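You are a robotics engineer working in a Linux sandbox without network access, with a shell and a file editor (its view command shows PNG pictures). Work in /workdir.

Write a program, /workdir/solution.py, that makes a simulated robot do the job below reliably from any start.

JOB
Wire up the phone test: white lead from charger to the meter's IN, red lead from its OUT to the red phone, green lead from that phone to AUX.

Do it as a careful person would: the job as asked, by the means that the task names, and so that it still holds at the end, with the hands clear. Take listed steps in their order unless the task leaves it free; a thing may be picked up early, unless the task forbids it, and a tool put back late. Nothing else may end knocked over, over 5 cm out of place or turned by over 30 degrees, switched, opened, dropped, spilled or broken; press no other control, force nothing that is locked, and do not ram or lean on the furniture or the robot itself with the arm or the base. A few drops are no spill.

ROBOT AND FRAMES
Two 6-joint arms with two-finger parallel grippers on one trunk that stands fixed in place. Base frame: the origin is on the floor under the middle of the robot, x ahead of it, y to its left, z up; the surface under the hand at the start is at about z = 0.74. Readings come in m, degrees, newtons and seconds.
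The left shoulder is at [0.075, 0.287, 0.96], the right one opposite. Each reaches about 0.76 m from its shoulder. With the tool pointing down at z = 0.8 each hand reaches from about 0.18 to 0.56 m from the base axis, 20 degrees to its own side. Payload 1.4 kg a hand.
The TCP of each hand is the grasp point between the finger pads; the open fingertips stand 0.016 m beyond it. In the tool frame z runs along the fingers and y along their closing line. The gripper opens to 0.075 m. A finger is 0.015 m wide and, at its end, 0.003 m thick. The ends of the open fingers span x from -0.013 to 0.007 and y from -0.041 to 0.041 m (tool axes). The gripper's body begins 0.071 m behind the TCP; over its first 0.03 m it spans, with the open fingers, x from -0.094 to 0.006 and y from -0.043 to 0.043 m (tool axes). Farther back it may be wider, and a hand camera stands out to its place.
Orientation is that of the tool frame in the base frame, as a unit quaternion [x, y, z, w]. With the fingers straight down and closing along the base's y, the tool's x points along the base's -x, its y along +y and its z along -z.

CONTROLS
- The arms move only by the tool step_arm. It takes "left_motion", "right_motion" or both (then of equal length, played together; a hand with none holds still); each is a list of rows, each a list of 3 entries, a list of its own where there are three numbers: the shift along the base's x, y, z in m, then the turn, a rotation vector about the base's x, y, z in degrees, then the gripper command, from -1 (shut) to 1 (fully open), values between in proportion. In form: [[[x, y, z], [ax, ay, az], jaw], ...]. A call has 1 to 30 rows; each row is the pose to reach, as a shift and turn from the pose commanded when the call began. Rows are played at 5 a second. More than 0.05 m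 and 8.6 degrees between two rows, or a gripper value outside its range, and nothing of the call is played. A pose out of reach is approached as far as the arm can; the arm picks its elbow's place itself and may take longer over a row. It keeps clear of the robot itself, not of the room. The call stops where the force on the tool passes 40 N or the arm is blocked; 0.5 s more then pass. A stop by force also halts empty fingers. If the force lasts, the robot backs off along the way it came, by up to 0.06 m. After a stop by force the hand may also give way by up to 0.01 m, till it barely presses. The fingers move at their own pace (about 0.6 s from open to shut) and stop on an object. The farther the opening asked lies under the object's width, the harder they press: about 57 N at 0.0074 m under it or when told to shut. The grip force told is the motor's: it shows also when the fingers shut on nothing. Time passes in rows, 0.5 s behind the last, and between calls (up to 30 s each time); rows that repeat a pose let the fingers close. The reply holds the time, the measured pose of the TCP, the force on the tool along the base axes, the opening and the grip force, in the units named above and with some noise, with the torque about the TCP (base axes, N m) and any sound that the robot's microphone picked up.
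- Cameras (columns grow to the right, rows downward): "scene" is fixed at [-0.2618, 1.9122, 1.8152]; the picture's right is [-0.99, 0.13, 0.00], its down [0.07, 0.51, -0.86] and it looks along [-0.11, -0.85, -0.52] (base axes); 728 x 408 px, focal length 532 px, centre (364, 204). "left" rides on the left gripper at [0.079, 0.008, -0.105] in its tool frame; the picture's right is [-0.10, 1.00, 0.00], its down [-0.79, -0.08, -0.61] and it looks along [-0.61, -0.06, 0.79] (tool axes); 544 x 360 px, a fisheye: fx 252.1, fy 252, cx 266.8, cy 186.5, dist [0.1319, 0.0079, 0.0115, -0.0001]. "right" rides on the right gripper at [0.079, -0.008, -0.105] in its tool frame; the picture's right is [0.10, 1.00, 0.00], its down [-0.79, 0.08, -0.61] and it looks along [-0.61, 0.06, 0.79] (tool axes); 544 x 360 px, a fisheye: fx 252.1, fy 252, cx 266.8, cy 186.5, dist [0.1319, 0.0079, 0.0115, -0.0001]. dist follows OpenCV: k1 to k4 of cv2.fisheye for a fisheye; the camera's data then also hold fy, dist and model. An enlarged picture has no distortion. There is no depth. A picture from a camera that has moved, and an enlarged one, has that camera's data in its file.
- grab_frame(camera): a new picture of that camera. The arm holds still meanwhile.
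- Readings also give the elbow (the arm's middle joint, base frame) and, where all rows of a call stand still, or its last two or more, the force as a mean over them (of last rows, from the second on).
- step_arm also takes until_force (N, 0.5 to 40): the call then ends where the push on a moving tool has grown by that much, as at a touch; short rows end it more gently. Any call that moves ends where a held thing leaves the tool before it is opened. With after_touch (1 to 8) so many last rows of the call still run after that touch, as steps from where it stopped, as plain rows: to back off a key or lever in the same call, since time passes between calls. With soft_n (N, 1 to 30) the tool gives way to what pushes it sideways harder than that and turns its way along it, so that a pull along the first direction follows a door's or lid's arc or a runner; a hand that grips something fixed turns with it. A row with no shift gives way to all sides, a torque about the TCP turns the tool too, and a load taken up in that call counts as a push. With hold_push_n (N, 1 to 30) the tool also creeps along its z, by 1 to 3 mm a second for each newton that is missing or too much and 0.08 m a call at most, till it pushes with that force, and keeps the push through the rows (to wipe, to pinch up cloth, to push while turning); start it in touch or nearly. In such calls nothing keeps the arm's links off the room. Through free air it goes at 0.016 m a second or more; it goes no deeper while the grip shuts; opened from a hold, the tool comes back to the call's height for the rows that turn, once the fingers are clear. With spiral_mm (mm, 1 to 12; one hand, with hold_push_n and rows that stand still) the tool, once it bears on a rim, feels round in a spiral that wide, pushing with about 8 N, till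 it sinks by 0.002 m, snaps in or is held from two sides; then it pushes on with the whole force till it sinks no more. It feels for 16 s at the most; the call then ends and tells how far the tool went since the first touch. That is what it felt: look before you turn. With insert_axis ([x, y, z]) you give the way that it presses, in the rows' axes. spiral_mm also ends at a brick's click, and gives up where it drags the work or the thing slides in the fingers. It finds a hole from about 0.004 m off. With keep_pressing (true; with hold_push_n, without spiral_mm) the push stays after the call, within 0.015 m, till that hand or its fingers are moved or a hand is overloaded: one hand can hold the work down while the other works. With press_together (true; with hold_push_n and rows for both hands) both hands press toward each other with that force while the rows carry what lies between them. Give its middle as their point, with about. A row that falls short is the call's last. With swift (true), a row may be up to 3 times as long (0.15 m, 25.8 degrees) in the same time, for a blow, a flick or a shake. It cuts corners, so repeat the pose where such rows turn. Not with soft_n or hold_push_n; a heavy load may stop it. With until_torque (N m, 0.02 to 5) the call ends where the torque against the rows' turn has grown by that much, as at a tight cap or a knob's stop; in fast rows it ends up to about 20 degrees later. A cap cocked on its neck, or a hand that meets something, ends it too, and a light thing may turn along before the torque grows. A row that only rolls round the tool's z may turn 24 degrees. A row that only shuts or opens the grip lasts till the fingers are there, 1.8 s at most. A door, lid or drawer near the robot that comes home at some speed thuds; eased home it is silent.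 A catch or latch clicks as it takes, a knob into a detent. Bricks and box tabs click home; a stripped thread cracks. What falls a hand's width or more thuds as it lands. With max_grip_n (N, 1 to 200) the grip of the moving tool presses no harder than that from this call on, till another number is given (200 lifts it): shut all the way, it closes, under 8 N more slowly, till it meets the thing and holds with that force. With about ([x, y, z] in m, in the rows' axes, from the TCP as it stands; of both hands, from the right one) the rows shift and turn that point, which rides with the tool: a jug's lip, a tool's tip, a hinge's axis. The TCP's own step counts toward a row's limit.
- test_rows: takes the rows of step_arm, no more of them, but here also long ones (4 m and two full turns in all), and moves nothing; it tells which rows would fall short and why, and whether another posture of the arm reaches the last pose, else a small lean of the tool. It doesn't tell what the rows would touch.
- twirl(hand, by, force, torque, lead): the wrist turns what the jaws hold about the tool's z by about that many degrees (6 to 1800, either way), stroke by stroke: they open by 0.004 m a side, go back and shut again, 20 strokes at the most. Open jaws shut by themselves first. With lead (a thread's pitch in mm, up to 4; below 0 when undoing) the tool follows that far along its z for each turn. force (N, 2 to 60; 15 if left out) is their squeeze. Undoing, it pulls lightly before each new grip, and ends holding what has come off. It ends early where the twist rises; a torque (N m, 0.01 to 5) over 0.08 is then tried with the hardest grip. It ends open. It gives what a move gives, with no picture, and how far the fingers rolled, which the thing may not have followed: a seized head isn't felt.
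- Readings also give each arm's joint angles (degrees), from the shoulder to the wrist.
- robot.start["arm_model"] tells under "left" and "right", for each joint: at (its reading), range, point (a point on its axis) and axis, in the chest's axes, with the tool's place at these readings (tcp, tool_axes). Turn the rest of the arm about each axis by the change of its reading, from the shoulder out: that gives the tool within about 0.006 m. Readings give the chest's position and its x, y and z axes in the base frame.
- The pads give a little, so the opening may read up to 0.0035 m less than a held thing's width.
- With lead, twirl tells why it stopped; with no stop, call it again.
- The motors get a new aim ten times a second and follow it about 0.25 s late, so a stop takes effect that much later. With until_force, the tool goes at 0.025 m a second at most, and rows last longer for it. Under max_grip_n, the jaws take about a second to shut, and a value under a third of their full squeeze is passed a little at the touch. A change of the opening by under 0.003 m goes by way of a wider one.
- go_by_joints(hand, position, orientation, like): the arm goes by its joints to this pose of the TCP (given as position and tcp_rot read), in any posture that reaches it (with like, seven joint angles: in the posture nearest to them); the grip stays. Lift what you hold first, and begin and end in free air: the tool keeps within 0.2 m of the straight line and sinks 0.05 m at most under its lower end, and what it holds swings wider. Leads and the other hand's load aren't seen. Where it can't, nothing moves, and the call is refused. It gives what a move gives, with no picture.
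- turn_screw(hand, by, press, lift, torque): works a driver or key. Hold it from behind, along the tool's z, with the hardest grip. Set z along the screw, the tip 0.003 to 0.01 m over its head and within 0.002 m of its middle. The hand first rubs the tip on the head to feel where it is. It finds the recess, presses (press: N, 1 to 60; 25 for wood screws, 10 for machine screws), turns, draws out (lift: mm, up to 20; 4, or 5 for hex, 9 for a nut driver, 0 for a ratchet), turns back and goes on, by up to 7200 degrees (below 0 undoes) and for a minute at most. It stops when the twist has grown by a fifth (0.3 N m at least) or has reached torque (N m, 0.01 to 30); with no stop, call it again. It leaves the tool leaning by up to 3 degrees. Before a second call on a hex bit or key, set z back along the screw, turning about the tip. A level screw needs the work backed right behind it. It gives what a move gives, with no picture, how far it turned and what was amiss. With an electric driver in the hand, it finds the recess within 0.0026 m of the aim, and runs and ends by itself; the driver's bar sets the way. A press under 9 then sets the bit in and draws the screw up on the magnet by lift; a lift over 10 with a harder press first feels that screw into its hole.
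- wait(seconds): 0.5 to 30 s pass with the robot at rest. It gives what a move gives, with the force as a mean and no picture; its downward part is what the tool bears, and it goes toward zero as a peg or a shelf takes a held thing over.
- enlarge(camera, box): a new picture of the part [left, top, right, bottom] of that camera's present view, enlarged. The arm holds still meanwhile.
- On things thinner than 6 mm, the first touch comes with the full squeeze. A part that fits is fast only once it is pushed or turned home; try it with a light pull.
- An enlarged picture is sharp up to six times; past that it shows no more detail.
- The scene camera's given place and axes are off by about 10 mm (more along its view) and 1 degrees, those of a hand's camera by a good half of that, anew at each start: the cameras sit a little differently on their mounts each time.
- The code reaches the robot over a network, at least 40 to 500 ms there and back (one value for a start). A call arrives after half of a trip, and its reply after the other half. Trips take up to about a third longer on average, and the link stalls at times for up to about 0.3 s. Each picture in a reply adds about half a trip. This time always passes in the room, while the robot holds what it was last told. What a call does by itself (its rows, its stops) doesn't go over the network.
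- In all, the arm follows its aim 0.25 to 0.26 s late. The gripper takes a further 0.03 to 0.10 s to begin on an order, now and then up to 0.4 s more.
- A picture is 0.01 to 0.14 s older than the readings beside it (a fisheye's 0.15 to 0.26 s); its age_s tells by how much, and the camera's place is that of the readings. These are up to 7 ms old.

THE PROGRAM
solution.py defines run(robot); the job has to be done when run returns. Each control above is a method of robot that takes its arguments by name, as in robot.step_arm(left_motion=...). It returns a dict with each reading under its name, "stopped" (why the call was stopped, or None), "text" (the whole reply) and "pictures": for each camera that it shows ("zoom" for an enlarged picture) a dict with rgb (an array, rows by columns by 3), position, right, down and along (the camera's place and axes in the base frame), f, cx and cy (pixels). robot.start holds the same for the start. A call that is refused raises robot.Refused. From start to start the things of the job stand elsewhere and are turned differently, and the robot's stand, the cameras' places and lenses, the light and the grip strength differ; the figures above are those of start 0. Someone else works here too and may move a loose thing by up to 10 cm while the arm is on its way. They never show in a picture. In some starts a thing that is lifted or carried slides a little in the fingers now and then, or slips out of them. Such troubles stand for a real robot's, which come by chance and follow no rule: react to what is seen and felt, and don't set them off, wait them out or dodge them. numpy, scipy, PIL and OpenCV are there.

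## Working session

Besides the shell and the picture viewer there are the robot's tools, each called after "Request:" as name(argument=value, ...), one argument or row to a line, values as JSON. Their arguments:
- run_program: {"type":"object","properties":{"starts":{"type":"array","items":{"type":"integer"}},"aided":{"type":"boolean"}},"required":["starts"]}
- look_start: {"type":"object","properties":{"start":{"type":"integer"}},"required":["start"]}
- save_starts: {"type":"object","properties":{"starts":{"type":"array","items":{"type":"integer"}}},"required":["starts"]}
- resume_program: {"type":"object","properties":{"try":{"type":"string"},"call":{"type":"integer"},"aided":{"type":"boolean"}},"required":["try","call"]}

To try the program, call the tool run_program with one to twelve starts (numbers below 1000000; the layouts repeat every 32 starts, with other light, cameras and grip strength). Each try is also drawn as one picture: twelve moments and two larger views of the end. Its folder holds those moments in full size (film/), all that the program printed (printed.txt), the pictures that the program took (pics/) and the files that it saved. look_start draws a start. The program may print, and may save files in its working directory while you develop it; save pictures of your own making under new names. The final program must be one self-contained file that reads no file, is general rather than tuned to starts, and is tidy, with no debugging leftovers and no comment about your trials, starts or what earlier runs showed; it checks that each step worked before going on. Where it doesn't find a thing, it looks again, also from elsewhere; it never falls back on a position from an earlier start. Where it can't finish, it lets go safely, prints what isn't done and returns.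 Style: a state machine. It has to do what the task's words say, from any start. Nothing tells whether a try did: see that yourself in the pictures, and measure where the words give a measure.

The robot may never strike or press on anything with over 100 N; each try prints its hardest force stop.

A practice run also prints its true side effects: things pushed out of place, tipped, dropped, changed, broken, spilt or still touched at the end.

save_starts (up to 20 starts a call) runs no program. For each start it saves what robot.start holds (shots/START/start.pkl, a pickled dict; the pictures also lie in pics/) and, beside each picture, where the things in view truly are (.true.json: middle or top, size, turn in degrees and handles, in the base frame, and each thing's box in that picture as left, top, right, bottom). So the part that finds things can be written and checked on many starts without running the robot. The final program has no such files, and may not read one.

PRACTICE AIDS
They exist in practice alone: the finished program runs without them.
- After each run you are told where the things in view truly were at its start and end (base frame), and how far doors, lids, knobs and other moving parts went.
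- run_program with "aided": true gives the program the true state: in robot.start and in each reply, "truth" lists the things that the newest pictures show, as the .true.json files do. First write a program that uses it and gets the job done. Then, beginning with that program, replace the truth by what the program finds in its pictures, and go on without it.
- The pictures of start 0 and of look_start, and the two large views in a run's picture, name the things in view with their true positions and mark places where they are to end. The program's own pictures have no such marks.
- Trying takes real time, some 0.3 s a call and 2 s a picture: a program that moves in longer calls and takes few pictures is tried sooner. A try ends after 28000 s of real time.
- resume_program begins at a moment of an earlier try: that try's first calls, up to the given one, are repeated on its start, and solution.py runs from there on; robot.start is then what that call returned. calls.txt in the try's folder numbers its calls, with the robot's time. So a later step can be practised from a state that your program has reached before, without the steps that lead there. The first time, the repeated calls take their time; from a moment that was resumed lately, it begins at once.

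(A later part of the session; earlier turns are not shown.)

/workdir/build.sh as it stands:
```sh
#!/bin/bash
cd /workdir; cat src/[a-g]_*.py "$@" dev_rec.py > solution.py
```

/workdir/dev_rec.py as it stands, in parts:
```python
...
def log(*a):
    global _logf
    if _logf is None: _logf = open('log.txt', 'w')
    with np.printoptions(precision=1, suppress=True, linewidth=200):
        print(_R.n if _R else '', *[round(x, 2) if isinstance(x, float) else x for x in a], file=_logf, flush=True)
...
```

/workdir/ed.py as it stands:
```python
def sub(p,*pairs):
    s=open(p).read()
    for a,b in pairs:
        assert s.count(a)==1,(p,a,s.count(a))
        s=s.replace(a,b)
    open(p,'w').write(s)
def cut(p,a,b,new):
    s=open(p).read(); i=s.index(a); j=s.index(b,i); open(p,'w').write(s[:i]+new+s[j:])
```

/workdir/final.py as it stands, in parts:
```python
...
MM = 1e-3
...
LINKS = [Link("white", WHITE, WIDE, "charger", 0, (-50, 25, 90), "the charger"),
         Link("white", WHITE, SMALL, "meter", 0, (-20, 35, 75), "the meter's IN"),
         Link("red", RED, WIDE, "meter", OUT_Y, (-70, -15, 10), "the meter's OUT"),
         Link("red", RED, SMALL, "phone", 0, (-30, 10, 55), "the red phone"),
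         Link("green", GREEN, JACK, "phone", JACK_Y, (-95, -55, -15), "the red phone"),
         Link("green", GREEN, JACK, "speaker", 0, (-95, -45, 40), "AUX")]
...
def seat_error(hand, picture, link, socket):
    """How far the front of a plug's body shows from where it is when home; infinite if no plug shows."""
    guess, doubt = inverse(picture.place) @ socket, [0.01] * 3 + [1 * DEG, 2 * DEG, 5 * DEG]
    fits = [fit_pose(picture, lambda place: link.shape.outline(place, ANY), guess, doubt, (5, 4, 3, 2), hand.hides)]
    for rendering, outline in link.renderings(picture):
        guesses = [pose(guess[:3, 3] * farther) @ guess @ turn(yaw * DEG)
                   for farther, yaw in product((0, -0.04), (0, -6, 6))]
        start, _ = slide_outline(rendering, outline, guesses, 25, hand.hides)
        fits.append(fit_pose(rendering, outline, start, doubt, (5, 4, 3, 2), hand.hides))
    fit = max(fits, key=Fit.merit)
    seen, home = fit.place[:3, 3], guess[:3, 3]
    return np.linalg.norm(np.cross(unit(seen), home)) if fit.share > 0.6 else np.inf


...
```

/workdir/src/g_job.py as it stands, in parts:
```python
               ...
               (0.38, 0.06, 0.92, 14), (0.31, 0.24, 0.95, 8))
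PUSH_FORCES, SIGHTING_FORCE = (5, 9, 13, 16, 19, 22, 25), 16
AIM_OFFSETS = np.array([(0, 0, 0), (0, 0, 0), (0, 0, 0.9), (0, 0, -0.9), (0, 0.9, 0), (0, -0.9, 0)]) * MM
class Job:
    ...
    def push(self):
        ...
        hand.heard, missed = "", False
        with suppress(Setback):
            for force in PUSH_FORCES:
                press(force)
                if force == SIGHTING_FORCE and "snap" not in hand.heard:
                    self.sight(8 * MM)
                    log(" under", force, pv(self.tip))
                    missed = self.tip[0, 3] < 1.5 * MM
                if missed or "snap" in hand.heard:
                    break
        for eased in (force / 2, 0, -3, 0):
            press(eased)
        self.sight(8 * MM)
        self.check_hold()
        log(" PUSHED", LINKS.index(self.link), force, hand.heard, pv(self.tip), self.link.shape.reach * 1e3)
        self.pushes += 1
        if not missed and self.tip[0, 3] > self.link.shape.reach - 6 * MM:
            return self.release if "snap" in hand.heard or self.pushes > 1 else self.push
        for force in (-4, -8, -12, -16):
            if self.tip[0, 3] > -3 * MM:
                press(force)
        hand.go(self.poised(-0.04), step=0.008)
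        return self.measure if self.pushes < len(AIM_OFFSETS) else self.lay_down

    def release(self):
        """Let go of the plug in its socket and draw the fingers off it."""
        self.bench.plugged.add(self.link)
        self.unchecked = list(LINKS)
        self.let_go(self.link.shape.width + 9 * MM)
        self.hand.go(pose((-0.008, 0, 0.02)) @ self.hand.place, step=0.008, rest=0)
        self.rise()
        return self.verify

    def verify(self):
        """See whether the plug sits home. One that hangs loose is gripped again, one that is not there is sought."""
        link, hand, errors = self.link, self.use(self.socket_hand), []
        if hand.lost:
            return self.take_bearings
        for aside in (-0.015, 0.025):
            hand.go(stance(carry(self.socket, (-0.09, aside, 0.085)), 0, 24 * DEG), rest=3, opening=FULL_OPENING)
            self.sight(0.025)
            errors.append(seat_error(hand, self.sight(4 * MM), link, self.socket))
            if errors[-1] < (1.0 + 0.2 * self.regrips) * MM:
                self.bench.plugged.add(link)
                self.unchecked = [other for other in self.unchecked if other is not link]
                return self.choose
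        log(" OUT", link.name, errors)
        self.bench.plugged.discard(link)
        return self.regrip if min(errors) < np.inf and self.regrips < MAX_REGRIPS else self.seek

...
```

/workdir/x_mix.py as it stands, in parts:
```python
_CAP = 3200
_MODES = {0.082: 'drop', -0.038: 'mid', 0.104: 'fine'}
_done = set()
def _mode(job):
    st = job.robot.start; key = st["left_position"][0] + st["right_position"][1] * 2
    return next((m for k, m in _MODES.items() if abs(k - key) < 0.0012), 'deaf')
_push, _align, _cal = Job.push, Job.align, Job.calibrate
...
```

```bash
cd /workdir && for s in 72 93 65; do echo == $s; grep -E "INJECT|OUT |REGRIP|PUSHED|SETBACK| seat " runs/031_start$s/log.txt | grep -v "LAY\|LINK" | sed -E 's/ +/ /g; s/np.float64//g' | cut -c1-125; done
```

```text
== 72
0 INJECT mode mid
141 INJECT mid 0 [10.1 1. 3.6 0.4 -1. -0.1] 
141 SETBACK Setback injected stop
150 seat [0.8, 0.86, 0.79] 84 [-4. -0.2 1.3 0. 1.5 -0.1] 1.32
153 seat [0.88, 0.87, 0.73] 87 [-3.5 0.3 2.2 0.5 -2.5 -0.1] 0.35
207 INJECT mid 1 [ 6.7 0.9 1.7 0.5 -1. -0.4] snap
207 SETBACK Setback injected stop
216 seat [1.0, 1.0, 1.0] 85 [-11.2 -0.5 8.3 0.8 2.7 0.3] 0.47
262 INJECT mid 2 [13.8 -1.6 3.3 -0.7 -0.9 -0. ] snap
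262 SETBACK Setback injected stop
271 seat [0.97, 0.85] 93 [-1.7 0.1 1.1 0.4 0.9 0.2] 0.38
324 INJECT mid 3 [ 5.8 -0.9 2. -0.3 -0.7 -0.1] 
324 SETBACK Setback injected stop
333 seat [0.79, 1.0] 83 [-5. 0.2 0.9 2.8 -0. -0.1] 2.28
336 seat [0.78, 1.0] 86 [-5.8 0.4 1.4 2.7 0.2 -0.2] 2.23
336 OUT the red lead's small plug in the red phone [(0.002276698177206205), (0.0022292575633189034)]
336 REGRIP
355 PUSHED 3 13 snap [ 8.3 0.2 -0. 0. -0.1 -0.5] 6.5
361 seat [1.0, 1.0] 81 [-2.5 -0. 1.8 0.4 0.1 0.1] 0.28
415 INJECT mid 4 [17.5 -1.3 4.4 -0.3 -0.9 -0. ] snap
415 SETBACK Setback injected stop
424 seat [0.95, 1.0] 71 [-2.9 -0.3 2.2 -0. 0.5 -0.1] 0.15
468 INJECT mid 5 [15.2 0.4 4.3 0.1 -1.1 -0. ] 
468 SETBACK Setback injected stop
477 seat [1.0, 1.0] 71 [-7.7 -0.6 4.3 0.1 1.4 0. ] 1.05
480 seat [1.0, 1.0] 71 [-6.6 0.3 3.6 -0.3 0.9 -0.1] 0.98
484 seat [0.86, 0.88, 0.79] 86 [-3.9 -0.2 1.3 0.1 1. -0.1] 1.33
487 seat [0.92, 0.84, 0.72] 90 [-3.5 0. 1. 0.1 0. 0. ] 1.3
487 OUT the white lead's wide plug in the charger [(0.0013271284449124362), (0.0012986631350174814)]
487 REGRIP
506 PUSHED 0 13 snap [ 8.9 -0.2 0.1 0. -0.3 0.1] 9.1
512 seat [0.94, 0.87, 0.79] 90 [-1.9 -0.2 1.1 0.1 0.6 0.1] 0.25
515 seat [1.0, 1.0, 1.0] 87 [-11.5 -0.8 8.4 0.7 2.6 0.4] 0.45
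519 seat [0.94, 0.89] 87 [-1.4 0.1 0.8 0.4 0.7 0.3] 0.35
522 seat [0.97, 1.0] 84 [-1.2 0.1 0.8 0.2 -0. -0.2] 0.26
525 seat [0.97, 1.0] 70 [-2.7 -0.4 2.1 0.2 0.8 -0.1] 0.16
528 seat [1.0, 1.0] 71 [-7.1 -0.6 3.9 0.1 1.2 -0.1] 1.03
531 seat [1.0, 1.0] 71 [-6.5 0.3 3.5 -0.3 0.9 -0. ] 0.97
== 93
0 INJECT mode fine
213 INJECT fine 0 5 [ 0.9 -0.5 0.7 -0.2 -0.2 0. ] [-8.9 0.4 1. ] 
215 INJECT fine 0 7 [ 1.9 -0.2 0.7 -0.1 -0.2 0.1] [-10.5 0.5 0.5] 
217 INJECT fine 0 8 [ 2.9 -0.2 0.7 -0.1 0.4 0.1] [-11.9 0.8 1.9] 
219 INJECT fine 0 9 [ 3.4 -0.2 0.6 -0.1 0.5 0.1] [-16. 0.8 2.4] 
221 INJECT fine 0 10 [ 3.8 -0.2 0.6 -0.1 0.6 0.1] [-16.5 0.6 3. ] 
223 INJECT fine 0 11 [ 6.7 -0.2 0.6 -0.1 0.3 0.1] [-12.7 0.5 -0.6] snap
232 seat [0.94, 0.89, 0.79] 96 [-2.3 -0.3 1.3 0.2 1.3 -0.1] 0.39
273 INJECT fine 1 5 [ 0.3 -0.6 0.8 -0.2 0.4 -0.1] [-7.6 -0.1 7.1] 
275 INJECT fine 1 7 [ 1.8 -0.2 0.8 -0.3 0.8 0.3] [-16.1 2.8 8. ] 
277 INJECT fine 1 8 [ 4.9 -0.1 0.7 -0.2 0.4 0.2] [-14.6 2.5 6.3] snap
286 seat [1.0, 0.99, 0.99] 90 [-4.4 -0.5 3.2 0. 0.8 -0.3] 0.29
334 INJECT fine 2 5 [ 1.5 -0.6 0.9 0.3 -0.5 0.1] [-6.5 2.3 1. ] 
336 INJECT fine 2 7 [ 2.5 -0.5 0.9 0.4 -0.3 0.4] [-8.3 1.8 1.6] 
338 INJECT fine 2 8 [ 3.5 -0.1 1. 0.6 -0.4 0.4] [-12.7 3.2 -0.5] 
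340 INJECT fine 2 9 [ 4.2 -0.1 1. 0.6 -0.3 0.2] [-15. 3.4 1. ] 
342 INJECT fine 2 10 [ 4.6 -0.1 1. 0.5 -0.1 0.2] [-16.4 3.8 0.6] 
344 INJECT fine 2 11 [ 4.8 -0.1 1. 0.5 0. 0.3] [-15. 2.8 0.4] 
346 INJECT fine 2 12 [ 6.3 -0.1 0.9 0.5 -0.1 0.2] [-15.9 3.3 -0.6] 
348 INJECT fine 2 13 [ 8.9 -0.1 0.9 0.5 -0.2 0.3] [-16.8 5.5 -3.1] snap
357 seat [0.98, 0.9] 101 [-0.7 -0.2 0.4 0.1 1.8 0. ] 0.23
430 INJECT fine 3 5 [ 0.7 0.9 0.5 -0.1 -0.3 0.3] [-6.4 -3.3 0. ] 
432 INJECT fine 3 7 [ 1.3 1. 0.5 0. -0.1 0.1] [-11.8 -4.9 -0.3] 
434 INJECT fine 3 8 [ 1.7 0.9 0.5 0.2 0. -0.1] [-11.8 -3.1 0.9] 
436 INJECT fine 3 9 [ 2.3 0.8 0.5 0.4 0.1 -0.3] [-14.1 -5.7 1.1] 
438 INJECT fine 3 10 [ 2.6 0.7 0.5 0.4 0.2 -0.4] [-13.1 -4.8 2.2] 
440 INJECT fine 3 11 [ 3.4 0.4 0.4 0.5 0.2 -0.6] [-17.2 -5.9 2.4] 
442 INJECT fine 3 12 [ 6.5 0.3 0.4 0.2 -0.1 -0.4] [-16.6 -6.6 1.4] snap
451 seat [1.0, 1.0] 89 [-2.2 -0. 1.8 0.3 0.9 -0. ] 0.32
498 INJECT fine 4 5 [ 3.9 0. 0.4 -0.5 -0.6 -0.5] [-6. -2.8 0.1] 
500 INJECT fine 4 7 [ 7.7 0.1 0.4 -0.8 -0.7 -0.5] [-9.1 -3.5 -1.9] 
502 INJECT fine 4 8 [ 8.9 0. 0.4 -0.5 -0.1 -0.6] [-12.2 -3. -0.2] 
504 INJECT fine 4 9 [ 9.4 0. 0.4 -0.5 0.1 -0.6] [-13.3 -2.2 1.6] 
506 INJECT fine 4 10 [10.1 0.1 0.4 -0.1 0.3 -0.7] [-16.9 -2.8 2.5] 
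508 INJECT fine 4 11 [13.4 -0.2 0.4 -0.1 -0. -0.5] [-13.7 -3.8 0.3] snap
517 seat [0.97, 1.0] 78 [ 0.8 0.1 -0.1 -0.5 -1. 0.1] 0.36
575 INJECT fine 5 5 [-1.8 -0.3 -2. -0. 0.2 0.1] [-6.5 -1.4 0. ] 
577 INJECT fine 5 7 [-1.5 -0.2 -1.3 -0. 0.4 0. ] [-9.3 -1.1 2.3] 
579 INJECT fine 5 8 [-0.7 -0.3 -0.5 -0.1 0.3 -0. ] [-13.9 -2. 4.5] 
581 INJECT fine 5 9 [ 5.1 -0.5 0.5 -0.3 -0.6 -0. ] [-9.7 -1.6 -2.6] 
583 INJECT fine 5 10 [ 7.1 -0.5 0.5 -0.3 0.1 -0.2] [-15. -1.9 -1.4] 
585 INJECT fine 5 11 [10.5 -0.5 0.6 -0.4 0.1 -0.1] [-13.9 -1.1 -1.2] snap
594 seat [1.0, 1.0] 76 [-6. -0.7 4.3 0.3 1. -0.1] 0.06
598 seat [0.92, 0.87, 0.79] 97 [-2.2 -0.3 1.2 0.2 1. -0.2] 0.42
601 seat [0.99, 0.99, 1.0] 92 [-9.7 -1. 7.4 0.1 1.5 -0.3] 0.35
604 seat [0.97, 0.88] 99 [-0.6 -0.2 0.2 0.2 1.1 -0.2] 0.22
608 seat [0.99, 1.0] 89 [-1.2 0. 0.9 0.1 0.8 -0.2] 0.23
611 seat [0.99, 1.0] 74 [ 0.3 -0.1 0.2 -0.2 -0.5 0. ] 0.33
== 65
0 INJECT mode drop
174 INJECT drop 0
177 SETBACK Setback injected slip
186 seat [0.31, 0.3, 0.3] 32 [ 4.5 0.8 -3.8 2. 0.2 0.4] 0.77
189 seat [0.3, 0.32, 0.22] 37 [-19.6 -0.2 7. 1.6 0.4 0.3] 6.29
189 OUT the white lead's wide plug in the charger [inf, inf]
234 PUSHED 0 13 snap [ 8.2 0.1 0.2 -0.7 0.1 -0.2] 9.1
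240 seat [0.92, 0.89, 0.87] 97 [-1.8 0.1 1.1 -0.6 1. 0. ] 0.2
264 INJECT drop 1
267 SETBACK Setback injected slip
276 seat [0.31, 0.3, 0.6] 51 [ 5.1 5.4 1.3 1.8 -0.9 1. ] 6.52
279 seat [0.3, 0.3, 0.38] 36 [-6.5 -1.2 4.1 5.5 0.6 -0.2] 2.32
279 OUT the white lead's small plug in the meter's IN [inf, inf]
333 PUSHED 1 9 snap [ 4.5 -0.5 0.5 -0.3 0.5 -0. ] 6.5
339 seat [1.0, 1.0, 0.99] 91 [-4.2 -0.4 2.9 0.1 0.6 -0.2] 0.26
358 INJECT drop 2
361 SETBACK Setback injected slip
370 seat [0.35, 0.33] 36 [ 5.3 0.7 -4.3 0.4 0.1 0.1] 0.69
373 seat [0.32, 0.34] 37 [-15.2 -1.8 3.3 2.1 0.2 0.1] 7.2
373 OUT the red lead's wide plug in the meter's OUT [inf, inf]
418 PUSHED 2 16 snap [ 8.6 -0.1 0.2 -0.5 -0.1 0. ] 9.1
424 seat [0.95, 0.94] 99 [-1.6 -0.1 0.8 -0.2 0.6 -0.2] 0.17
450 INJECT drop 3
453 SETBACK Setback injected slip
462 seat [0.24, 0.21] 18 [ 0.3 0.6 -0.5 0.6 -0. 0. ] 0.59
465 seat [0.24, 0.19] 18 [ 0.4 -0.6 -0.6 -0.4 -0. -0. ] 0.62
465 OUT the red lead's small plug in the red phone [inf, inf]
528 PUSHED 3 13 snap [ 5.9 -0. 0.8 -0.3 0. -0.4] 6.5
534 seat [0.97, 1.0] 77 [-3.2 -0.2 2.2 0.2 1.3 -0.2] 0.23
557 INJECT drop 4
560 SETBACK Setback injected slip
569 seat [0.17, 0.11] 11 [ 0.1 1.3 -0.3 -0.8 0. 0. ] 1.23
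572 seat [0.11, 0.08] 7 [-0.3 0.1 -1. 0.1 0. -0. ] 1.04
572 OUT the green lead's jack plug in the red phone [inf, inf]
668 PUSHED 4 16 snap [12. -0.5 0.4 0.3 -0.3 -0.2] 14.0
674 seat [0.98, 1.0] 67 [-2.2 -0.3 1.6 -0.2 -0.5 0. ] 0.08
697 INJECT drop 5
700 SETBACK Setback injected slip
709 seat [0.1, 0.0] 6 [-0.4 -0.1 -1. -0.1 0. 0. ] 1.04
712 seat [0.11, 0.0] 7 [-0.3 0. -1. -0.1 0. 0. ] 1.01
712 OUT the green lead's jack plug in AUX [inf, inf]
776 PUSHED 5 13 snap [12.5 -0.3 0.2 -0.5 0.1 -0.1] 14.0
782 seat [1.0, 1.0] 66 [-7.9 -0.8 5.3 -0. 1.3 -0.1] 0.06
786 seat [0.95, 0.88, 0.81] 101 [-2. 0. 1.2 -0.2 1. 0. ] 0.22
789 seat [1.0, 1.0, 0.98] 93 [-4.4 -0.5 3. 0.1 0.6 -0. ] 0.25
792 seat [0.96, 0.99] 104 [-0.2 -0. -0. 0.2 0.4 0. ] 0.18
796 seat [0.99, 1.0] 79 [-3.2 -0.2 2.2 0.2 1.2 -0.3] 0.21
799 seat [0.98, 1.0] 67 [-2.3 -0.3 1.7 -0.1 -0.2 0. ] 0.15
```

```bash
cd /workdir && for s in 121 2047; do echo == $s; grep -E "INJECT|OUT |REGRIP|PUSHED|SETBACK" runs/031_start$s/log.txt | grep -v "LAY\|LINK" | sed -E 's/ +/ /g; s/np.float64//g; s/the commanded pose is now the measured one//' | cut -c1-135; done; grep " seat " runs/031_start{121,2047}/log.txt | awk '{printf "%s ",$NF}'
```

```text
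== 121
0 INJECT mode deaf
295 INJECT unheard snap None [-20.43, 3.14, -4.17]
298 INJECT unheard None stopped in row 7 (left hand): the arm was blocked;  [-32.99, 4.93, 2.89]
303 PUSHED 0 22 [ 8.3 -0.2 0.2 -0.3 -0. -0.3] 9.1
310 INJECT unheard None stopped in row 5 (left hand): the arm was blocked;  None
315 PUSHED 0 22 [ 8.4 -0.1 -0. -0.3 0.2 -0.3] 9.1
364 INJECT unheard snap None [-14.66, 5.02, 5.66]
369 INJECT unheard None stopped in row 6 (left hand): the arm was blocked;  [-31.99, 3.98, 11.51]
374 PUSHED 1 22 [ 5. -0.3 -1.4 0.1 0.7 -0.3] 6.5
381 INJECT unheard None stopped in row 6 (left hand): the arm was blocked;  [-34.02, 4.01, 13.58]
386 PUSHED 1 22 [ 5.1 -0.3 -2.8 0.1 0.9 -0.3] 6.5
438 INJECT unheard snap None [-15.6, -4.96, -6.48]
447 PUSHED 2 25 [ 9.1 0. 0.2 0.2 0.2 -0.1] 9.1
460 PUSHED 2 25 [ 9.1 0. 0.2 0.2 0.2 -0.2] 9.1
513 INJECT unheard snap None [-17.47, -1.44, -0.34]
517 INJECT unheard None stopped in row 6 (right hand): the arm was blocked;  None
522 PUSHED 3 22 [ 6.7 0.1 -0.3 -0. 1.2 0.3] 6.5
528 INJECT unheard None stopped in row 7 (right hand): the arm was blocked;  [-32.62, -3.71, 9.67]
533 PUSHED 3 19 [ 6.7 0.1 -0.7 -0.2 1. 0.2] 6.5
590 INJECT unheard snap None [-19.34, -1.89, -6.54]
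593 INJECT unheard None stopped in row 6 (right hand): the arm was blocked;  None
598 PUSHED 4 22 [12.7 0.1 0.5 0.5 0.3 -0.1] 14.0
605 INJECT unheard None stopped in row 5 (right hand): the arm was blocked;  None
610 PUSHED 4 22 [12.7 0.1 0.2 0.5 0.4 -0.2] 14.0
662 INJECT unheard snap None [-14.88, 1.62, -6.7]
666 INJECT unheard None stopped in row 4 (right hand): the arm was blocked;  None
671 PUSHED 5 22 [11.6 -0.3 -0.3 0. 0.7 0.4] 14.0
677 INJECT unheard None stopped in row 7 (right hand): the arm was blocked;  [-34.93, 2.91, 9.08]
682 PUSHED 5 19 [11.6 -0.3 -0.7 0. 0.4 0.4] 14.0
== 2047
0 INJECT mode deaf
301 INJECT unheard snap None [-20.08, 1.52, 5.43]
305 INJECT unheard None stopped in row 1 (left hand): the arm was blocked;  None
310 PUSHED 0 22 [ 7.9 -0.2 -1.1 0.5 1. 0.5] 9.1
316 INJECT unheard None stopped in row 7 (left hand): the arm was blocked;  [-31.68, 2.46, 11.85]
321 PUSHED 0 19 [ 7.9 -0.2 -1.7 0.5 0.8 0.3] 9.1
384 INJECT unheard snap None [-14.6, 3.94, 6.92]
389 INJECT unheard None stopped in row 4 (left hand): the force on the tool passed its limit at 40 N (the readings are from after the s
394 PUSHED 1 22 [ 4.7 -0.1 -1. 0.3 0.9 -0.6] 6.5
400 INJECT unheard None stopped in row 5 (left hand): the force on the tool passed its limit at 40 N (the readings are from after the s
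405 PUSHED 1 19 [ 4.9 -0.1 -2.3 0.3 0.9 -0.6] 6.5
478 INJECT unheard snap None [-22.41, 6.74, -1.61]
481 INJECT unheard None stopped in row 6 (left hand): the arm was blocked;  [-26.15, 3.21, 2.39]
486 PUSHED 2 22 [ 9. -0.2 -0. -0. 1.1 -0. ] 9.1
493 INJECT unheard None stopped in row 6 (left hand): the arm was blocked;  [-34.4, 6.83, 5.93]
498 PUSHED 2 22 [ 9. -0.2 -0.1 0.1 1.1 0.3] 9.1
560 INJECT unheard snap None [-16.86, -3.99, -5.13]
563 INJECT unheard None stopped in row 7 (right hand): the arm was blocked;  [-29.95, -5.91, 1.72]
568 PUSHED 3 22 [ 6.6 0.3 0.3 -0.3 0.4 0.6] 6.5
575 INJECT unheard None stopped in row 6 (right hand): the arm was blocked;  None
580 PUSHED 3 22 [ 6.6 0.2 0.3 -0.4 0.2 0.4] 6.5
651 INJECT unheard snap None [-20.44, -3.83, -2.58]
654 INJECT unheard None stopped in row 7 (right hand): the arm was blocked;  [-32.07, -6.54, 2.29]
659 PUSHED 4 22 [16.3 0.7 -1.1 0.4 0.4 0.3] 14.0
666 INJECT unheard None stopped in row 6 (right hand): the arm was blocked;  None
671 PUSHED 4 22 [16.4 0.7 -1.8 0.4 0.5 0.5] 14.0
730 INJECT unheard snap None [-22.78, -0.74, -2.26]
733 INJECT unheard None stopped in row 4 (right hand): the arm was blocked;  None
738 PUSHED 5 22 [11.8 -0.6 0.1 -0. -0.1 -0.4] 14.0
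745 INJECT unheard None stopped in row 5 (right hand): the arm was blocked;  None
750 PUSHED 5 22 [12.4 -0.7 0.8 -0.5 -0.1 0.8] 14.0
0.24 0.35 0.25 0.27 0.13 0.19 0.17 0.35 0.25 0.23 0.17 0.39 0.36 0.21 0.26 0.12 0.18 0.35 0.34 0.22 0.26 0.16 
```

```bash
cd /workdir && python - <<'E'
import glob,re,numpy as np
mx=[]
for r in glob.glob('runs/0[23]*/log.txt'):
    prev=None
    for l in open(r):
        m=re.match(r'\d+\s+press (\S+) \S+ \[.*?\] \[(.*?)\] ?(.*)',l)
        if not m: prev=prev if 'device' in l or 'error' in l or 'under' in l else None; continue
        f=-float(m[2].split()[0])
        if 'snap' in m[3] and prev is not None and 'snap' not in prev[2]: mx.append((prev[1],f,float(m[1]),r[5:-8]))
        prev=(float(m[1]),f,m[3])
mx.sort(reverse=True); print(len(mx)); print(mx[:8]); print(sorted(x[1] for x in mx)[-8:])
E
python - <<'E'
from ed import sub,cut
p='src/g_job.py'
sub('src/f_see.py',('if fit.share > 0.6 else np.inf','if fit.share > 0.7 else np.inf'))
sub(p,
('PUSH_FORCES, SIGHTING_FORCE = (5, 9, 13, 16, 19, 22, 25), 16','PUSH_FORCES, SIGHTING_FORCE, MOST_FORCE = (5, 9, 13, 16, 19, 22, 25), 16, 29'),
('''                if missed or "snap" in hand.heard:
''','''                if missed or "snap" in hand.heard or -hand.force @ axis > MOST_FORCE:
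'''),
('''            return self.release if "snap" in hand.heard or self.pushes > 1 else self.push
''','''            if "snap" not in hand.heard and self.pushes < 2:
                return self.push
            self.bench.plugged.add(self.link)
            return self.release
'''),
('''        self.bench.plugged.add(self.link)
        self.unchecked = list(LINKS)
''','''        self.unchecked = list(LINKS)
'''),
('''        """See whether the plug sits home. One that hangs loose is gripped again, one that is not there is sought."""
''','''        """A plug is done if it was pushed all the way and shows home.
        Any other that shows in its socket is gripped again, and one that is not there is sought."""
'''),
('''            if errors[-1] < (1.0 + 0.2 * self.regrips) * MM:
                self.bench.plugged.add(link)
''','''            if link in self.bench.plugged and errors[-1] < (0.7 + 0.2 * self.regrips) * MM:
'''))
E
python strip.py; sed -n '/def push/,/def finish/p' final.py
```

```text
240
[(28.1, 28.0, 19.0, '024_start48'), (20.5, 18.6, 16.0, '023_start17'), (19.1, 19.0, 19.0, '026_start74'), (18.6, 16.5, 16.0, '024_start48'), (18.4, 20.3, 16.0, '023_start13'), (18.3, 18.3, 16.0, '028_start65'), (18.1, 21.3, 16.0, '026_start82'), (17.8, 21.1, 16.0, '024_start63')]
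[22.9, 23.3, 23.6, 25.4, 25.5, 25.6, 26.3, 28.0]
1625 lines; over 120:
    def push(self):
        """Push harder and harder till the plug snaps home, and once more if no snap is heard.
        A plug that misses its socket is drawn back for another try."""
        hand, axis = self.hand, self.socket[:3, 0]
        base, start = hand.aim, hand.read[:3, 3]

        def press(force):
            lead = np.clip((hand.read[:3, 3] - start) @ axis, 0, 0.03)
            spring = hand.spring((self.socket @ self.tip)[:3, 3], axis * force)
            hand.drive([moved(pose(axis * lead) @ base, spring)], step=0.004)

        hand.heard, missed = "", False
        with suppress(Setback):
            for force in PUSH_FORCES:
                press(force)
                if force == SIGHTING_FORCE and "snap" not in hand.heard:
                    self.sight(8 * MM)
                    missed = self.tip[0, 3] < 1.5 * MM
                if missed or "snap" in hand.heard or -hand.force @ axis > MOST_FORCE:
                    break
        for eased in (force / 2, 0, -3, 0):
            press(eased)
        self.sight(8 * MM)
        self.check_hold()
        self.pushes += 1
        if not missed and self.tip[0, 3] > self.link.shape.reach - 6 * MM:
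            if "snap" not in hand.heard and self.pushes < 2:
                return self.push
            self.bench.plugged.add(self.link)
            return self.release
        for force in (-4, -8, -12, -16):
            if self.tip[0, 3] > -3 * MM:
                press(force)
        hand.go(self.poised(-0.04), step=0.008)
        return self.measure if self.pushes < len(AIM_OFFSETS) else self.lay_down

    def release(self):
        """Let go of the plug in its socket and draw the fingers off it."""
        self.unchecked = list(LINKS)
        self.let_go(self.link.shape.width + 9 * MM)
        self.hand.go(pose((-0.008, 0, 0.02)) @ self.hand.place, step=0.008, rest=0)
        self.rise()
        return self.verify

    def verify(self):
        """A plug is done if it was pushed all the way and shows home.
        Any other that shows in its socket is gripped again, and one that is not there is sought."""
        link, hand, errors = self.link, self.use(self.socket_hand), []
        if hand.lost:
            return self.take_bearings
        for aside in (-0.015, 0.025):
            hand.go(stance(carry(self.socket, (-0.09, aside, 0.085)), 0, 24 * DEG), rest=3, opening=FULL_OPENING)
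            self.sight(0.025)
            errors.append(seat_error(hand, self.sight(4 * MM), link, self.socket))
            if link in self.bench.plugged and errors[-1] < (0.7 + 0.2 * self.regrips) * MM:
                self.unchecked = [other for other in self.unchecked if other is not link]
                return self.choose
        self.bench.plugged.discard(link)
        return self.regrip if min(errors) < np.inf and self.regrips < MAX_REGRIPS else self.seek

    def inspect(self):
        """With all plugs in, look once more at each that was last seen before another was handled."""
        self.inspections += 1
        if not self.unchecked or self.inspections > MAX_INSPECTIONS:
            return self.finish
        self.link = self.unchecked[0]
        return self.verify

    def regrip(self):
        """Take hold of a plug that hangs loose in its socket."""
        hand, shape = self.hand, self.link.shape
        self.grip, self.pushes, self.regrips = Grip(body_spot(shape), 33, shape.width, 10, True), 0, self.regrips + 1
        goal = self.socket @ shift(-2 * MM) @ self.grip.tool
        for z in (0.05, 0.018):
            hand.go(shift(z=z) @ goal, step=0.012, rest=3, opening=self.grip.opening)
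            self.sight(0.015)
        for _ in range(12):
            miss = difference(hand.place, goal)
            if np.linalg.norm(miss[:3]) < 1.5 * MM:
                break
            miss[2] = max(miss[2], -6 * MM)
            hand.nudge(0.6 * miss)
        hand.grip(0)
        self.held = inverse(self.grip.tool)
        self.check_hold()
        return self.push

    # ------------------------------------------------------------ states: getting out of the way

    def withdraw(self):
        self.rise()
        return self.seek

    def recover(self):
        """After a setback: leave a plug that is in its socket there, put down any other, rise, and look anew."""
        hand = self.hand
        hand.lost, self.setbacks = True, self.setbacks + 1
        holding = self.held is not None and hand.width > CORD_WIDTH
        if holding and self.tip[0, 3] > 2 * MM and np.linalg.norm(self.tip[1:3, 3]) < 0.01:
            return self.release
        with suppress(*self.failures):
            hand.go(pose((-0.012, 0, 0.002 if holding else 0.006)) @ hand.place, step=0.006)
        if holding:
            x, y = hand.place[:2, 3]
            with suppress(*self.failures):
                hand.go(pose((min(x, self.bench.front(y) - 0.1), y, TABLE_Z + 0.022), hand.place[:3, :3]), step=0.01)
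        with suppress(*self.failures):
            self.let_go(max(hand.opening, 0.025))
        with suppress(*self.failures):
            self.rise()
        if self.setbacks >= MAX_SETBACKS:
            return self.finish
        return self.calibrate if self.link is None else self.take_bearings

    def finish(self):
```

```bash
cd /workdir && python - <<'E'
from ed import sub
sub('src/g_job.py',
('PUSH_FORCES, SIGHTING_FORCE, MOST_FORCE = (5, 9, 13, 16, 19, 22, 25), 16, 29','PUSH_FORCES, SIGHTING_FORCE = (5, 9, 13, 16, 19, 22, 25), 16'),
(' or -hand.force @ axis > MOST_FORCE:',':'))
sub('x_mix.py',("< 0.0012), 'deaf')","< 0.0012), 'none')"),("{0.082: 'drop', -0.038: 'mid', 0.104: 'fine'}","{-0.038: 'mid'}"))
E
./build.sh x_mix.py; rm -rf src_032; cp -r src src_032; python -c "print([s%32 for s in (185,223,1286,2311,3339,4450,5517,6641,7767,8906,9993)])"
```

```text
[25, 31, 6, 7, 11, 2, 13, 17, 23, 10, 9]
```

Request:
run_program(
  starts=[72,185,223,1286,2311,3339,4450,5517,6641,7767,8906,9993],
)

```text
start 72: the program ran to its end; ended at 1348 s after 796 calls; force stops 1, the hardest at 43 N; side effects: none; picture: runs/032_start72/film.png
truly, at the start (base frame, m): white lead middle [0.275, 0.153, 0.742]; white wide plug middle [0.389, 0.179, 0.744], turned -106.0 degrees; white small plug middle [0.346, 0.072, 0.744], turned -106.0 degrees; red lead middle [0.34, -0.067, 0.742]; red wide plug middle [0.436, 0.004, 0.744], turned -83.0 degrees; red small plug middle [0.439, -0.117, 0.744], turned -83.0 degrees; green lead middle [0.267, -0.289, 0.742]; green jack plug middle [0.369, -0.222, 0.744], turned -85.0 degrees; green jack plug middle [0.367, -0.342, 0.744], turned -85.0 degrees; burnt charging board middle [0.3, 0.39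, 0.743], turned -90.0 degrees; new charging board middle [0.35, 0.5, 0.751], turned -90.0 degrees; board rest middle [0.35, 0.5, 0.744], turned -90.0 degrees; phone leaflet middle [0.566, 0.69, 0.882], turned -90.0 degrees
truly, at the end (base frame, m): white lead middle [0.368, 0.107, 0.76]; white wide plug middle [0.461, 0.18, 0.78], turned -90.0 degrees; white small plug middle [0.461, 0.037, 0.78], turned -90.0 degrees; red lead middle [0.367, -0.09, 0.76]; red wide plug middle [0.461, -0.017, 0.78], turned -90.0 degrees; red small plug middle [0.461, -0.161, 0.78], turned -90.0 degrees; green lead middle [0.367, -0.255, 0.76]; green jack plug middle [0.464, -0.19, 0.78], turned -90.0 degrees; green jack plug middle [0.464, -0.32, 0.78], turned -90.0 degrees; burnt charging board middle [0.3, 0.39, 0.743], turned -90.0 degrees; new charging board middle [0.35, 0.5, 0.751], turned -90.0 degrees; board rest middle [0.35, 0.5, 0.744], turned -90.0 degrees; phone leaflet middle [0.566, 0.69, 0.882], turned -90.0 degrees
All three leads are plugged in.

start 185: the program ran to its end; ended at 967 s after 611 calls; force stops 0; side effects: none; picture: runs/032_start185/film.png
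truly, at the start (base frame, m): white lead middle [0.236, 0.069, 0.742]; white wide plug middle [0.314, 0.157, 0.744], turned -70.0 degrees; white small plug middle [0.342, 0.045, 0.744], turned -70.0 degrees; red lead middle [0.293, -0.067, 0.743]; red wide plug middle [0.397, -0.008, 0.744], turned -90.0 degrees; red small plug middle [0.385, -0.128, 0.744], turned -90.0 degrees; green lead middle [0.368, -0.12, 0.742]; green jack plug middle [0.49, -0.114, 0.744], turned -116.0 degrees; green jack plug middle [0.427, -0.217, 0.744], turned -116.0 degrees; burnt charging board middle [0.3, 0.39, 0.743], turned -90.0 degrees
truly, at the end (base frame, m): white lead middle [0.368, 0.107, 0.76]; white wide plug middle [0.461, 0.18, 0.78], turned -90.0 degrees; white small plug middle [0.461, 0.037, 0.78], turned -90.0 degrees; red lead middle [0.367, -0.09, 0.76]; red wide plug middle [0.461, -0.017, 0.78], turned -89.0 degrees; red small plug middle [0.461, -0.161, 0.78], turned -90.0 degrees; green lead middle [0.366, -0.252, 0.76]; green jack plug middle [0.464, -0.19, 0.78], turned -90.0 degrees; green jack plug middle [0.464, -0.32, 0.78], turned -90.0 degrees; burnt charging board middle [0.3, 0.39, 0.743], turned -90.0 degrees; new charging board middle [0.35, 0.5, 0.751], turned -90.0 degrees; board rest middle [0.35, 0.5, 0.744], turned -90.0 degrees; phone leaflet middle [0.566, 0.69, 0.882], turned -90.0 degrees
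All three leads are plugged in.

start 223: the program ran to its end; ended at 1103 s after 638 calls; force stops 0; side effects: none; picture: runs/032_start223/film.png
truly, at the start (base frame, m): white lead middle [0.363, 0.059, 0.743]; white wide plug middle [0.462, 0.126, 0.744], turned -82.0 degrees; white small plug middle [0.459, 0.011, 0.744], turned -86.0 degrees; red lead middle [0.351, 0.039, 0.742]; red wide plug middle [0.465, 0.076, 0.744], turned -98.0 degrees; red small plug middle [0.429, -0.04, 0.744], turned -102.0 degrees; green lead middle [0.311, -0.106, 0.742]; green jack plug middle [0.431, -0.124, 0.744], turned -127.0 degrees; green jack plug middle [0.35, -0.213, 0.744], turned -127.0 degrees; burnt charging board middle [0.35, 0.44, 0.743], turned -90.0 degrees
truly, at the end (base frame, m): white lead middle [0.418, 0.157, 0.76]; white wide plug middle [0.511, 0.23, 0.78], turned -90.0 degrees; white small plug middle [0.511, 0.087, 0.78], turned -90.0 degrees; red lead middle [0.417, -0.04, 0.76]; red wide plug middle [0.511, 0.033, 0.78], turned -90.0 degrees; red small plug middle [0.511, -0.111, 0.78], turned -90.0 degrees; green lead middle [0.417, -0.205, 0.76]; green jack plug middle [0.514, -0.14, 0.78], turned -90.0 degrees; green jack plug middle [0.514, -0.27, 0.78], turned -90.0 degrees; burnt charging board middle [0.35, 0.44, 0.743], turned -90.0 degrees; new charging board middle [0.4, 0.55, 0.751], turned -90.0 degrees; board rest middle [0.4, 0.55, 0.744], turned -90.0 degrees
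All three leads are plugged in.

start 1286: the program ran to its end; ended at 835 s after 542 calls; force stops 0; side effects: none; picture: runs/032_start1286/film.png
truly, at the start (base frame, m): white lead middle [0.321, 0.162, 0.742]; white wide plug middle [0.439, 0.161, 0.744], turned -119.0 degrees; white small plug middle [0.372, 0.066, 0.744], turned -119.0 degrees; red lead middle [0.356, -0.022, 0.742]; red wide plug middle [0.451, 0.05, 0.744], turned -82.0 degrees; red small plug middle [0.455, -0.07, 0.744], turned -82.0 degrees; green lead middle [0.213, -0.255, 0.741]; green jack plug middle [0.287, -0.158, 0.744], turned -66.0 degrees; green jack plug middle [0.325, -0.272, 0.744], turned -66.0 degrees; burnt charging board middle [0.3, 0.39, 0.743], turned -90.0 degrees
truly, at the end (base frame, m): white lead middle [0.368, 0.108, 0.76]; white wide plug middle [0.461, 0.18, 0.78], turned -90.0 degrees; white small plug middle [0.461, 0.037, 0.78], turned -90.0 degrees; red lead middle [0.367, -0.09, 0.76]; red wide plug middle [0.461, -0.017, 0.78], turned -90.0 degrees; red small plug middle [0.461, -0.161, 0.78], turned -90.0 degrees; green lead middle [0.367, -0.256, 0.76]; green jack plug middle [0.464, -0.19, 0.78], turned -90.0 degrees; green jack plug middle [0.464, -0.32, 0.78], turned -89.0 degrees; burnt charging board middle [0.3, 0.39, 0.743], turned -90.0 degrees; new charging board middle [0.35, 0.5, 0.751], turned -90.0 degrees; board rest middle [0.35, 0.5, 0.744], turned -90.0 degrees; phone leaflet middle [0.566, 0.69, 0.882], turned -90.0 degrees
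All three leads are plugged in.

start 2311: the program ran to its end; ended at 1044 s after 597 calls; force stops 0; side effects: none; picture: runs/032_start2311/film.png
truly, at the start (base frame, m): white lead middle [0.268, 0.26, 0.742]; white wide plug middle [0.377, 0.302, 0.744], turned -97.0 degrees; white small plug middle [0.351, 0.19, 0.744], turned -97.0 degrees; red lead middle [0.326, 0.098, 0.742]; red wide plug middle [0.422, 0.169, 0.744], turned -83.0 degrees; red small plug middle [0.424, 0.048, 0.744], turned -83.0 degrees; green lead middle [0.196, -0.097, 0.739]; green jack plug middle [0.274, -0.003, 0.744], turned -68.0 degrees; green jack plug middle [0.307, -0.118, 0.744], turned -68.0 degrees
truly, at the end (base frame, m): white lead middle [0.368, 0.258, 0.76]; white wide plug middle [0.461, 0.33, 0.78], turned -90.0 degrees; white small plug middle [0.461, 0.187, 0.78], turned -90.0 degrees; red lead middle [0.367, 0.06, 0.76]; red wide plug middle [0.461, 0.133, 0.78], turned -90.0 degrees; red small plug middle [0.461, -0.011, 0.78], turned -90.0 degrees; green lead middle [0.367, -0.106, 0.761]; green jack plug middle [0.464, -0.04, 0.78], turned -90.0 degrees; green jack plug middle [0.464, -0.17, 0.78], turned -90.0 degrees; burnt charging board middle [0.3, 0.54, 0.743], turned -90.0 degrees; board rest middle [0.35, 0.65, 0.744], turned -90.0 degrees; new charging board middle [0.35, 0.65, 0.751], turned -90.0 degrees
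All three leads are plugged in.

start 3339: the program ran to its end; ended at 1043 s after 642 calls; force stops 0; side effects: none; picture: runs/032_start3339/film.png
truly, at the start (base frame, m): white lead middle [0.252, 0.167, 0.743]; white wide plug middle [0.366, 0.196, 0.745], turned -103.0 degrees; white small plug middle [0.326, 0.088, 0.744], turned -104.0 degrees; red lead middle [0.345, 0.162, 0.742]; red wide plug middle [0.455, 0.208, 0.744], turned -96.0 degrees; red small plug middle [0.43, 0.09, 0.744], turned -96.0 degrees; green lead middle [0.239, -0.156, 0.742]; green jack plug middle [0.34, -0.087, 0.744], turned -84.0 degrees; green jack plug middle [0.34, -0.208, 0.744], turned -84.0 degrees; burnt charging board middle [0.3, 0.49, 0.743], turned -90.0 degrees
truly, at the end (base frame, m): white lead middle [0.368, 0.208, 0.759]; white wide plug middle [0.461, 0.28, 0.78], turned -90.0 degrees; white small plug middle [0.461, 0.137, 0.779], turned -90.0 degrees; red lead middle [0.367, 0.013, 0.76]; red wide plug middle [0.461, 0.083, 0.78], turned -90.0 degrees; red small plug middle [0.461, -0.061, 0.78], turned -90.0 degrees; green lead middle [0.367, -0.155, 0.76]; green jack plug middle [0.464, -0.09, 0.78], turned -90.0 degrees; green jack plug middle [0.464, -0.22, 0.78], turned -90.0 degrees; burnt charging board middle [0.3, 0.49, 0.743], turned -90.0 degrees; board rest middle [0.35, 0.6, 0.744], turned -90.0 degrees; new charging board middle [0.35, 0.6, 0.751], turned -90.0 degrees
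All three leads are plugged in.

start 4450: the program ran to its end; ended at 867 s after 572 calls; force stops 0; side effects: none; picture: runs/032_start4450/film.png
truly, at the start (base frame, m): white lead middle [0.338, 0.306, 0.742]; white wide plug middle [0.385, 0.414, 0.744], turned -52.0 degrees; white small plug middle [0.446, 0.316, 0.744], turned -52.0 degrees; red lead middle [0.336, 0.112, 0.742]; red wide plug middle [0.455, 0.106, 0.744], turned -122.0 degrees; red small plug middle [0.38, 0.011, 0.744], turned -122.0 degrees; green lead middle [0.326, -0.074, 0.742]; green jack plug middle [0.442, -0.037, 0.744], turned -101.0 degrees; green jack plug middle [0.408, -0.153, 0.744], turned -101.0 degrees; burnt charging board middle [0.3, 0.54, 0.743], turned -90.0 degrees
truly, at the end (base frame, m): white lead middle [0.368, 0.257, 0.759]; white wide plug middle [0.461, 0.33, 0.78], turned -90.0 degrees; white small plug middle [0.461, 0.187, 0.779], turned -90.0 degrees; red lead middle [0.367, 0.06, 0.76]; red wide plug middle [0.461, 0.133, 0.78], turned -90.0 degrees; red small plug middle [0.461, -0.011, 0.78], turned -89.0 degrees; green lead middle [0.367, -0.104, 0.76]; green jack plug middle [0.464, -0.04, 0.78], turned -90.0 degrees; green jack plug middle [0.464, -0.17, 0.78], turned -90.0 degrees; burnt charging board middle [0.3, 0.54, 0.743], turned -90.0 degrees; board rest middle [0.35, 0.65, 0.744], turned -90.0 degrees; new charging board middle [0.35, 0.65, 0.751], turned -90.0 degrees
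All three leads are plugged in.

start 5517: the program ran to its end; ended at 1028 s after 672 calls; force stops 0; side effects: none; picture: runs/032_start5517/film.png
truly, at the start (base frame, m): white lead middle [0.317, 0.119, 0.743]; white wide plug middle [0.439, 0.142, 0.744], turned -98.0 degrees; white small plug middle [0.381, 0.038, 0.744], turned -107.0 degrees; red lead middle [0.311, 0.019, 0.742]; red wide plug middle [0.407, 0.085, 0.744], turned -86.0 degrees; red small plug middle [0.411, -0.035, 0.744], turned -86.0 degrees; green lead middle [0.365, -0.307, 0.742]; green jack plug middle [0.419, -0.198, 0.744], turned -55.0 degrees; green jack plug middle [0.478, -0.303, 0.744], turned -55.0 degrees; new charging board middle [0.4, 0.45, 0.751], turned -90.0 degrees; burnt charging board middle [0.35, 0.34, 0.743], turned -90.0 degrees; board rest middle [0.4, 0.45, 0.744], turned -90.0 degrees; phone leaflet middle [0.616, 0.64, 0.882], turned -90.0 degrees
truly, at the end (base frame, m): white lead middle [0.418, 0.057, 0.76]; white wide plug middle [0.511, 0.13, 0.78], turned -90.0 degrees; white small plug middle [0.511, -0.013, 0.78], turned -90.0 degrees; red lead middle [0.417, -0.139, 0.761]; red wide plug middle [0.511, -0.067, 0.78], turned -90.0 degrees; red small plug middle [0.511, -0.211, 0.78], turned -90.0 degrees; green lead middle [0.417, -0.306, 0.76]; green jack plug middle [0.514, -0.24, 0.78], turned -90.0 degrees; green jack plug middle [0.514, -0.37, 0.78], turned -91.0 degrees; burnt charging board middle [0.35, 0.34, 0.743], turned -90.0 degrees; new charging board middle [0.4, 0.45, 0.751], turned -90.0 degrees; board rest middle [0.4, 0.45, 0.744], turned -90.0 degrees; phone leaflet middle [0.616, 0.64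, 0.882], turned -90.0 degrees
All three leads are plugged in.

start 6641: the program ran to its end; ended at 1004 s after 627 calls; force stops 0; side effects: none; picture: runs/032_start6641/film.png
truly, at the start (base frame, m): white lead middle [0.226, 0.076, 0.743]; white wide plug middle [0.316, 0.158, 0.744], turned -74.0 degrees; white small plug middle [0.325, 0.04, 0.744], turned -74.0 degrees; red lead middle [0.293, 0.05, 0.742]; red wide plug middle [0.407, 0.082, 0.744], turned -103.0 degrees; red small plug middle [0.368, -0.032, 0.744], turned -103.0 degrees; green lead middle [0.345, -0.211, 0.742]; green jack plug middle [0.466, -0.221, 0.744], turned -123.0 degrees; green jack plug middle [0.391, -0.315, 0.744], turned -123.0 degrees; burnt charging board middle [0.3, 0.44, 0.743], turned -90.0 degrees
truly, at the end (base frame, m): white lead middle [0.368, 0.158, 0.759]; white wide plug middle [0.461, 0.23, 0.78], turned -90.0 degrees; white small plug middle [0.461, 0.087, 0.779], turned -90.0 degrees; red lead middle [0.367, -0.04, 0.76]; red wide plug middle [0.461, 0.033, 0.78], turned -90.0 degrees; red small plug middle [0.461, -0.111, 0.78], turned -90.0 degrees; green lead middle [0.367, -0.206, 0.761]; green jack plug middle [0.464, -0.14, 0.78], turned -90.0 degrees; green jack plug middle [0.464, -0.27, 0.78], turned -90.0 degrees; burnt charging board middle [0.3, 0.44, 0.743], turned -90.0 degrees; new charging board middle [0.35, 0.55, 0.751], turned -90.0 degrees; board rest middle [0.35, 0.55, 0.744], turned -90.0 degrees
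All three leads are plugged in.

start 7767: the program ran to its end; ended at 1031 s after 600 calls; force stops 0; side effects: none; picture: runs/032_start7767/film.png
truly, at the start (base frame, m): white lead middle [0.233, 0.111, 0.743]; white wide plug middle [0.323, 0.186, 0.744], turned -79.0 degrees; white small plug middle [0.334, 0.071, 0.744], turned -78.0 degrees; red lead middle [0.325, 0.086, 0.742]; red wide plug middle [0.442, 0.108, 0.744], turned -109.0 degrees; red small plug middle [0.392, -0.002, 0.744], turned -109.0 degrees; green lead middle [0.26, -0.214, 0.742]; green jack plug middle [0.348, -0.13, 0.744], turned -75.0 degrees; green jack plug middle [0.368, -0.249, 0.744], turned -75.0 degrees; burnt charging board middle [0.3, 0.49, 0.743], turned -90.0 degrees
truly, at the end (base frame, m): white lead middle [0.368, 0.207, 0.76]; white wide plug middle [0.461, 0.28, 0.78], turned -90.0 degrees; white small plug middle [0.461, 0.137, 0.78], turned -90.0 degrees; red lead middle [0.367, 0.01, 0.76]; red wide plug middle [0.461, 0.083, 0.78], turned -90.0 degrees; red small plug middle [0.461, -0.061, 0.78], turned -90.0 degrees; green lead middle [0.367, -0.156, 0.76]; green jack plug middle [0.464, -0.09, 0.78], turned -90.0 degrees; green jack plug middle [0.464, -0.22, 0.78], turned -89.0 degrees; burnt charging board middle [0.3, 0.49, 0.743], turned -90.0 degrees; board rest middle [0.35, 0.6, 0.744], turned -90.0 degrees; new charging board middle [0.35, 0.6, 0.751], turned -90.0 degrees
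All three leads are plugged in.

start 8906: the program ran to its end; ended at 1184 s after 798 calls; force stops 0; side effects: none; picture: runs/032_start8906/film.png
truly, at the start (base frame, m): white lead middle [0.349, 0.278, 0.742]; white wide plug middle [0.439, 0.354, 0.744], turned -78.0 degrees; white small plug middle [0.451, 0.239, 0.744], turned -78.0 degrees; red lead middle [0.39, 0.02, 0.743]; red wide plug middle [0.468, 0.11, 0.744], turned -68.0 degrees; red small plug middle [0.498, -0.005, 0.745], turned -70.0 degrees; green lead middle [0.381, -0.053, 0.743]; green jack plug middle [0.501, -0.064, 0.744], turned -123.0 degrees; green jack plug middle [0.427, -0.158, 0.744], turned -125.0 degrees; burnt charging board middle [0.35, 0.54, 0.743], turned -90.0 degrees
truly, at the end (base frame, m): white lead middle [0.418, 0.257, 0.76]; white wide plug middle [0.511, 0.33, 0.78], turned -90.0 degrees; white small plug middle [0.511, 0.187, 0.78], turned -90.0 degrees; red lead middle [0.419, 0.055, 0.759]; red wide plug middle [0.511, 0.133, 0.78], turned -90.0 degrees; red small plug middle [0.511, -0.011, 0.78], turned -90.0 degrees; green lead middle [0.426, -0.081, 0.76]; green jack plug middle [0.514, -0.04, 0.78], turned -90.0 degrees; green jack plug middle [0.514, -0.17, 0.78], turned -90.0 degrees; burnt charging board middle [0.35, 0.54, 0.743], turned -90.0 degrees; board rest middle [0.4, 0.65, 0.744], turned -90.0 degrees; new charging board middle [0.4, 0.65, 0.751], turned -90.0 degrees
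All three leads are plugged in.

start 9993: the program ran to its end; ended at 902 s after 588 calls; force stops 0; side effects: none; picture: runs/032_start9993/film.png
truly, at the start (base frame, m): white lead middle [0.345, 0.178, 0.742]; white wide plug middle [0.419, 0.27, 0.744], turned -67.0 degrees; white small plug middle [0.452, 0.159, 0.744], turned -67.0 degrees; red lead middle [0.415, 0.001, 0.742]; red wide plug middle [0.494, 0.091, 0.744], turned -71.0 degrees; green lead middle [0.24, -0.09, 0.737]; green jack plug middle [0.36, -0.083, 0.744], turned -115.0 degrees; green jack plug middle [0.299, -0.186, 0.744], turned -115.0 degrees; burnt charging board middle [0.35, 0.44, 0.743], turned -90.0 degrees
truly, at the end (base frame, m): white lead middle [0.418, 0.158, 0.76]; white wide plug middle [0.511, 0.23, 0.78], turned -90.0 degrees; white small plug middle [0.511, 0.087, 0.78], turned -90.0 degrees; red lead middle [0.417, -0.04, 0.76]; red wide plug middle [0.511, 0.033, 0.78], turned -90.0 degrees; red small plug middle [0.511, -0.111, 0.78], turned -90.0 degrees; green lead middle [0.417, -0.205, 0.76]; green jack plug middle [0.514, -0.14, 0.78], turned -90.0 degrees; green jack plug middle [0.514, -0.27, 0.78], turned -90.0 degrees; burnt charging board middle [0.35, 0.44, 0.743], turned -90.0 degrees; new charging board middle [0.4, 0.55, 0.751], turned -90.0 degrees; board rest middle [0.4, 0.55, 0.744], turned -90.0 degrees
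All three leads are plugged in.
```

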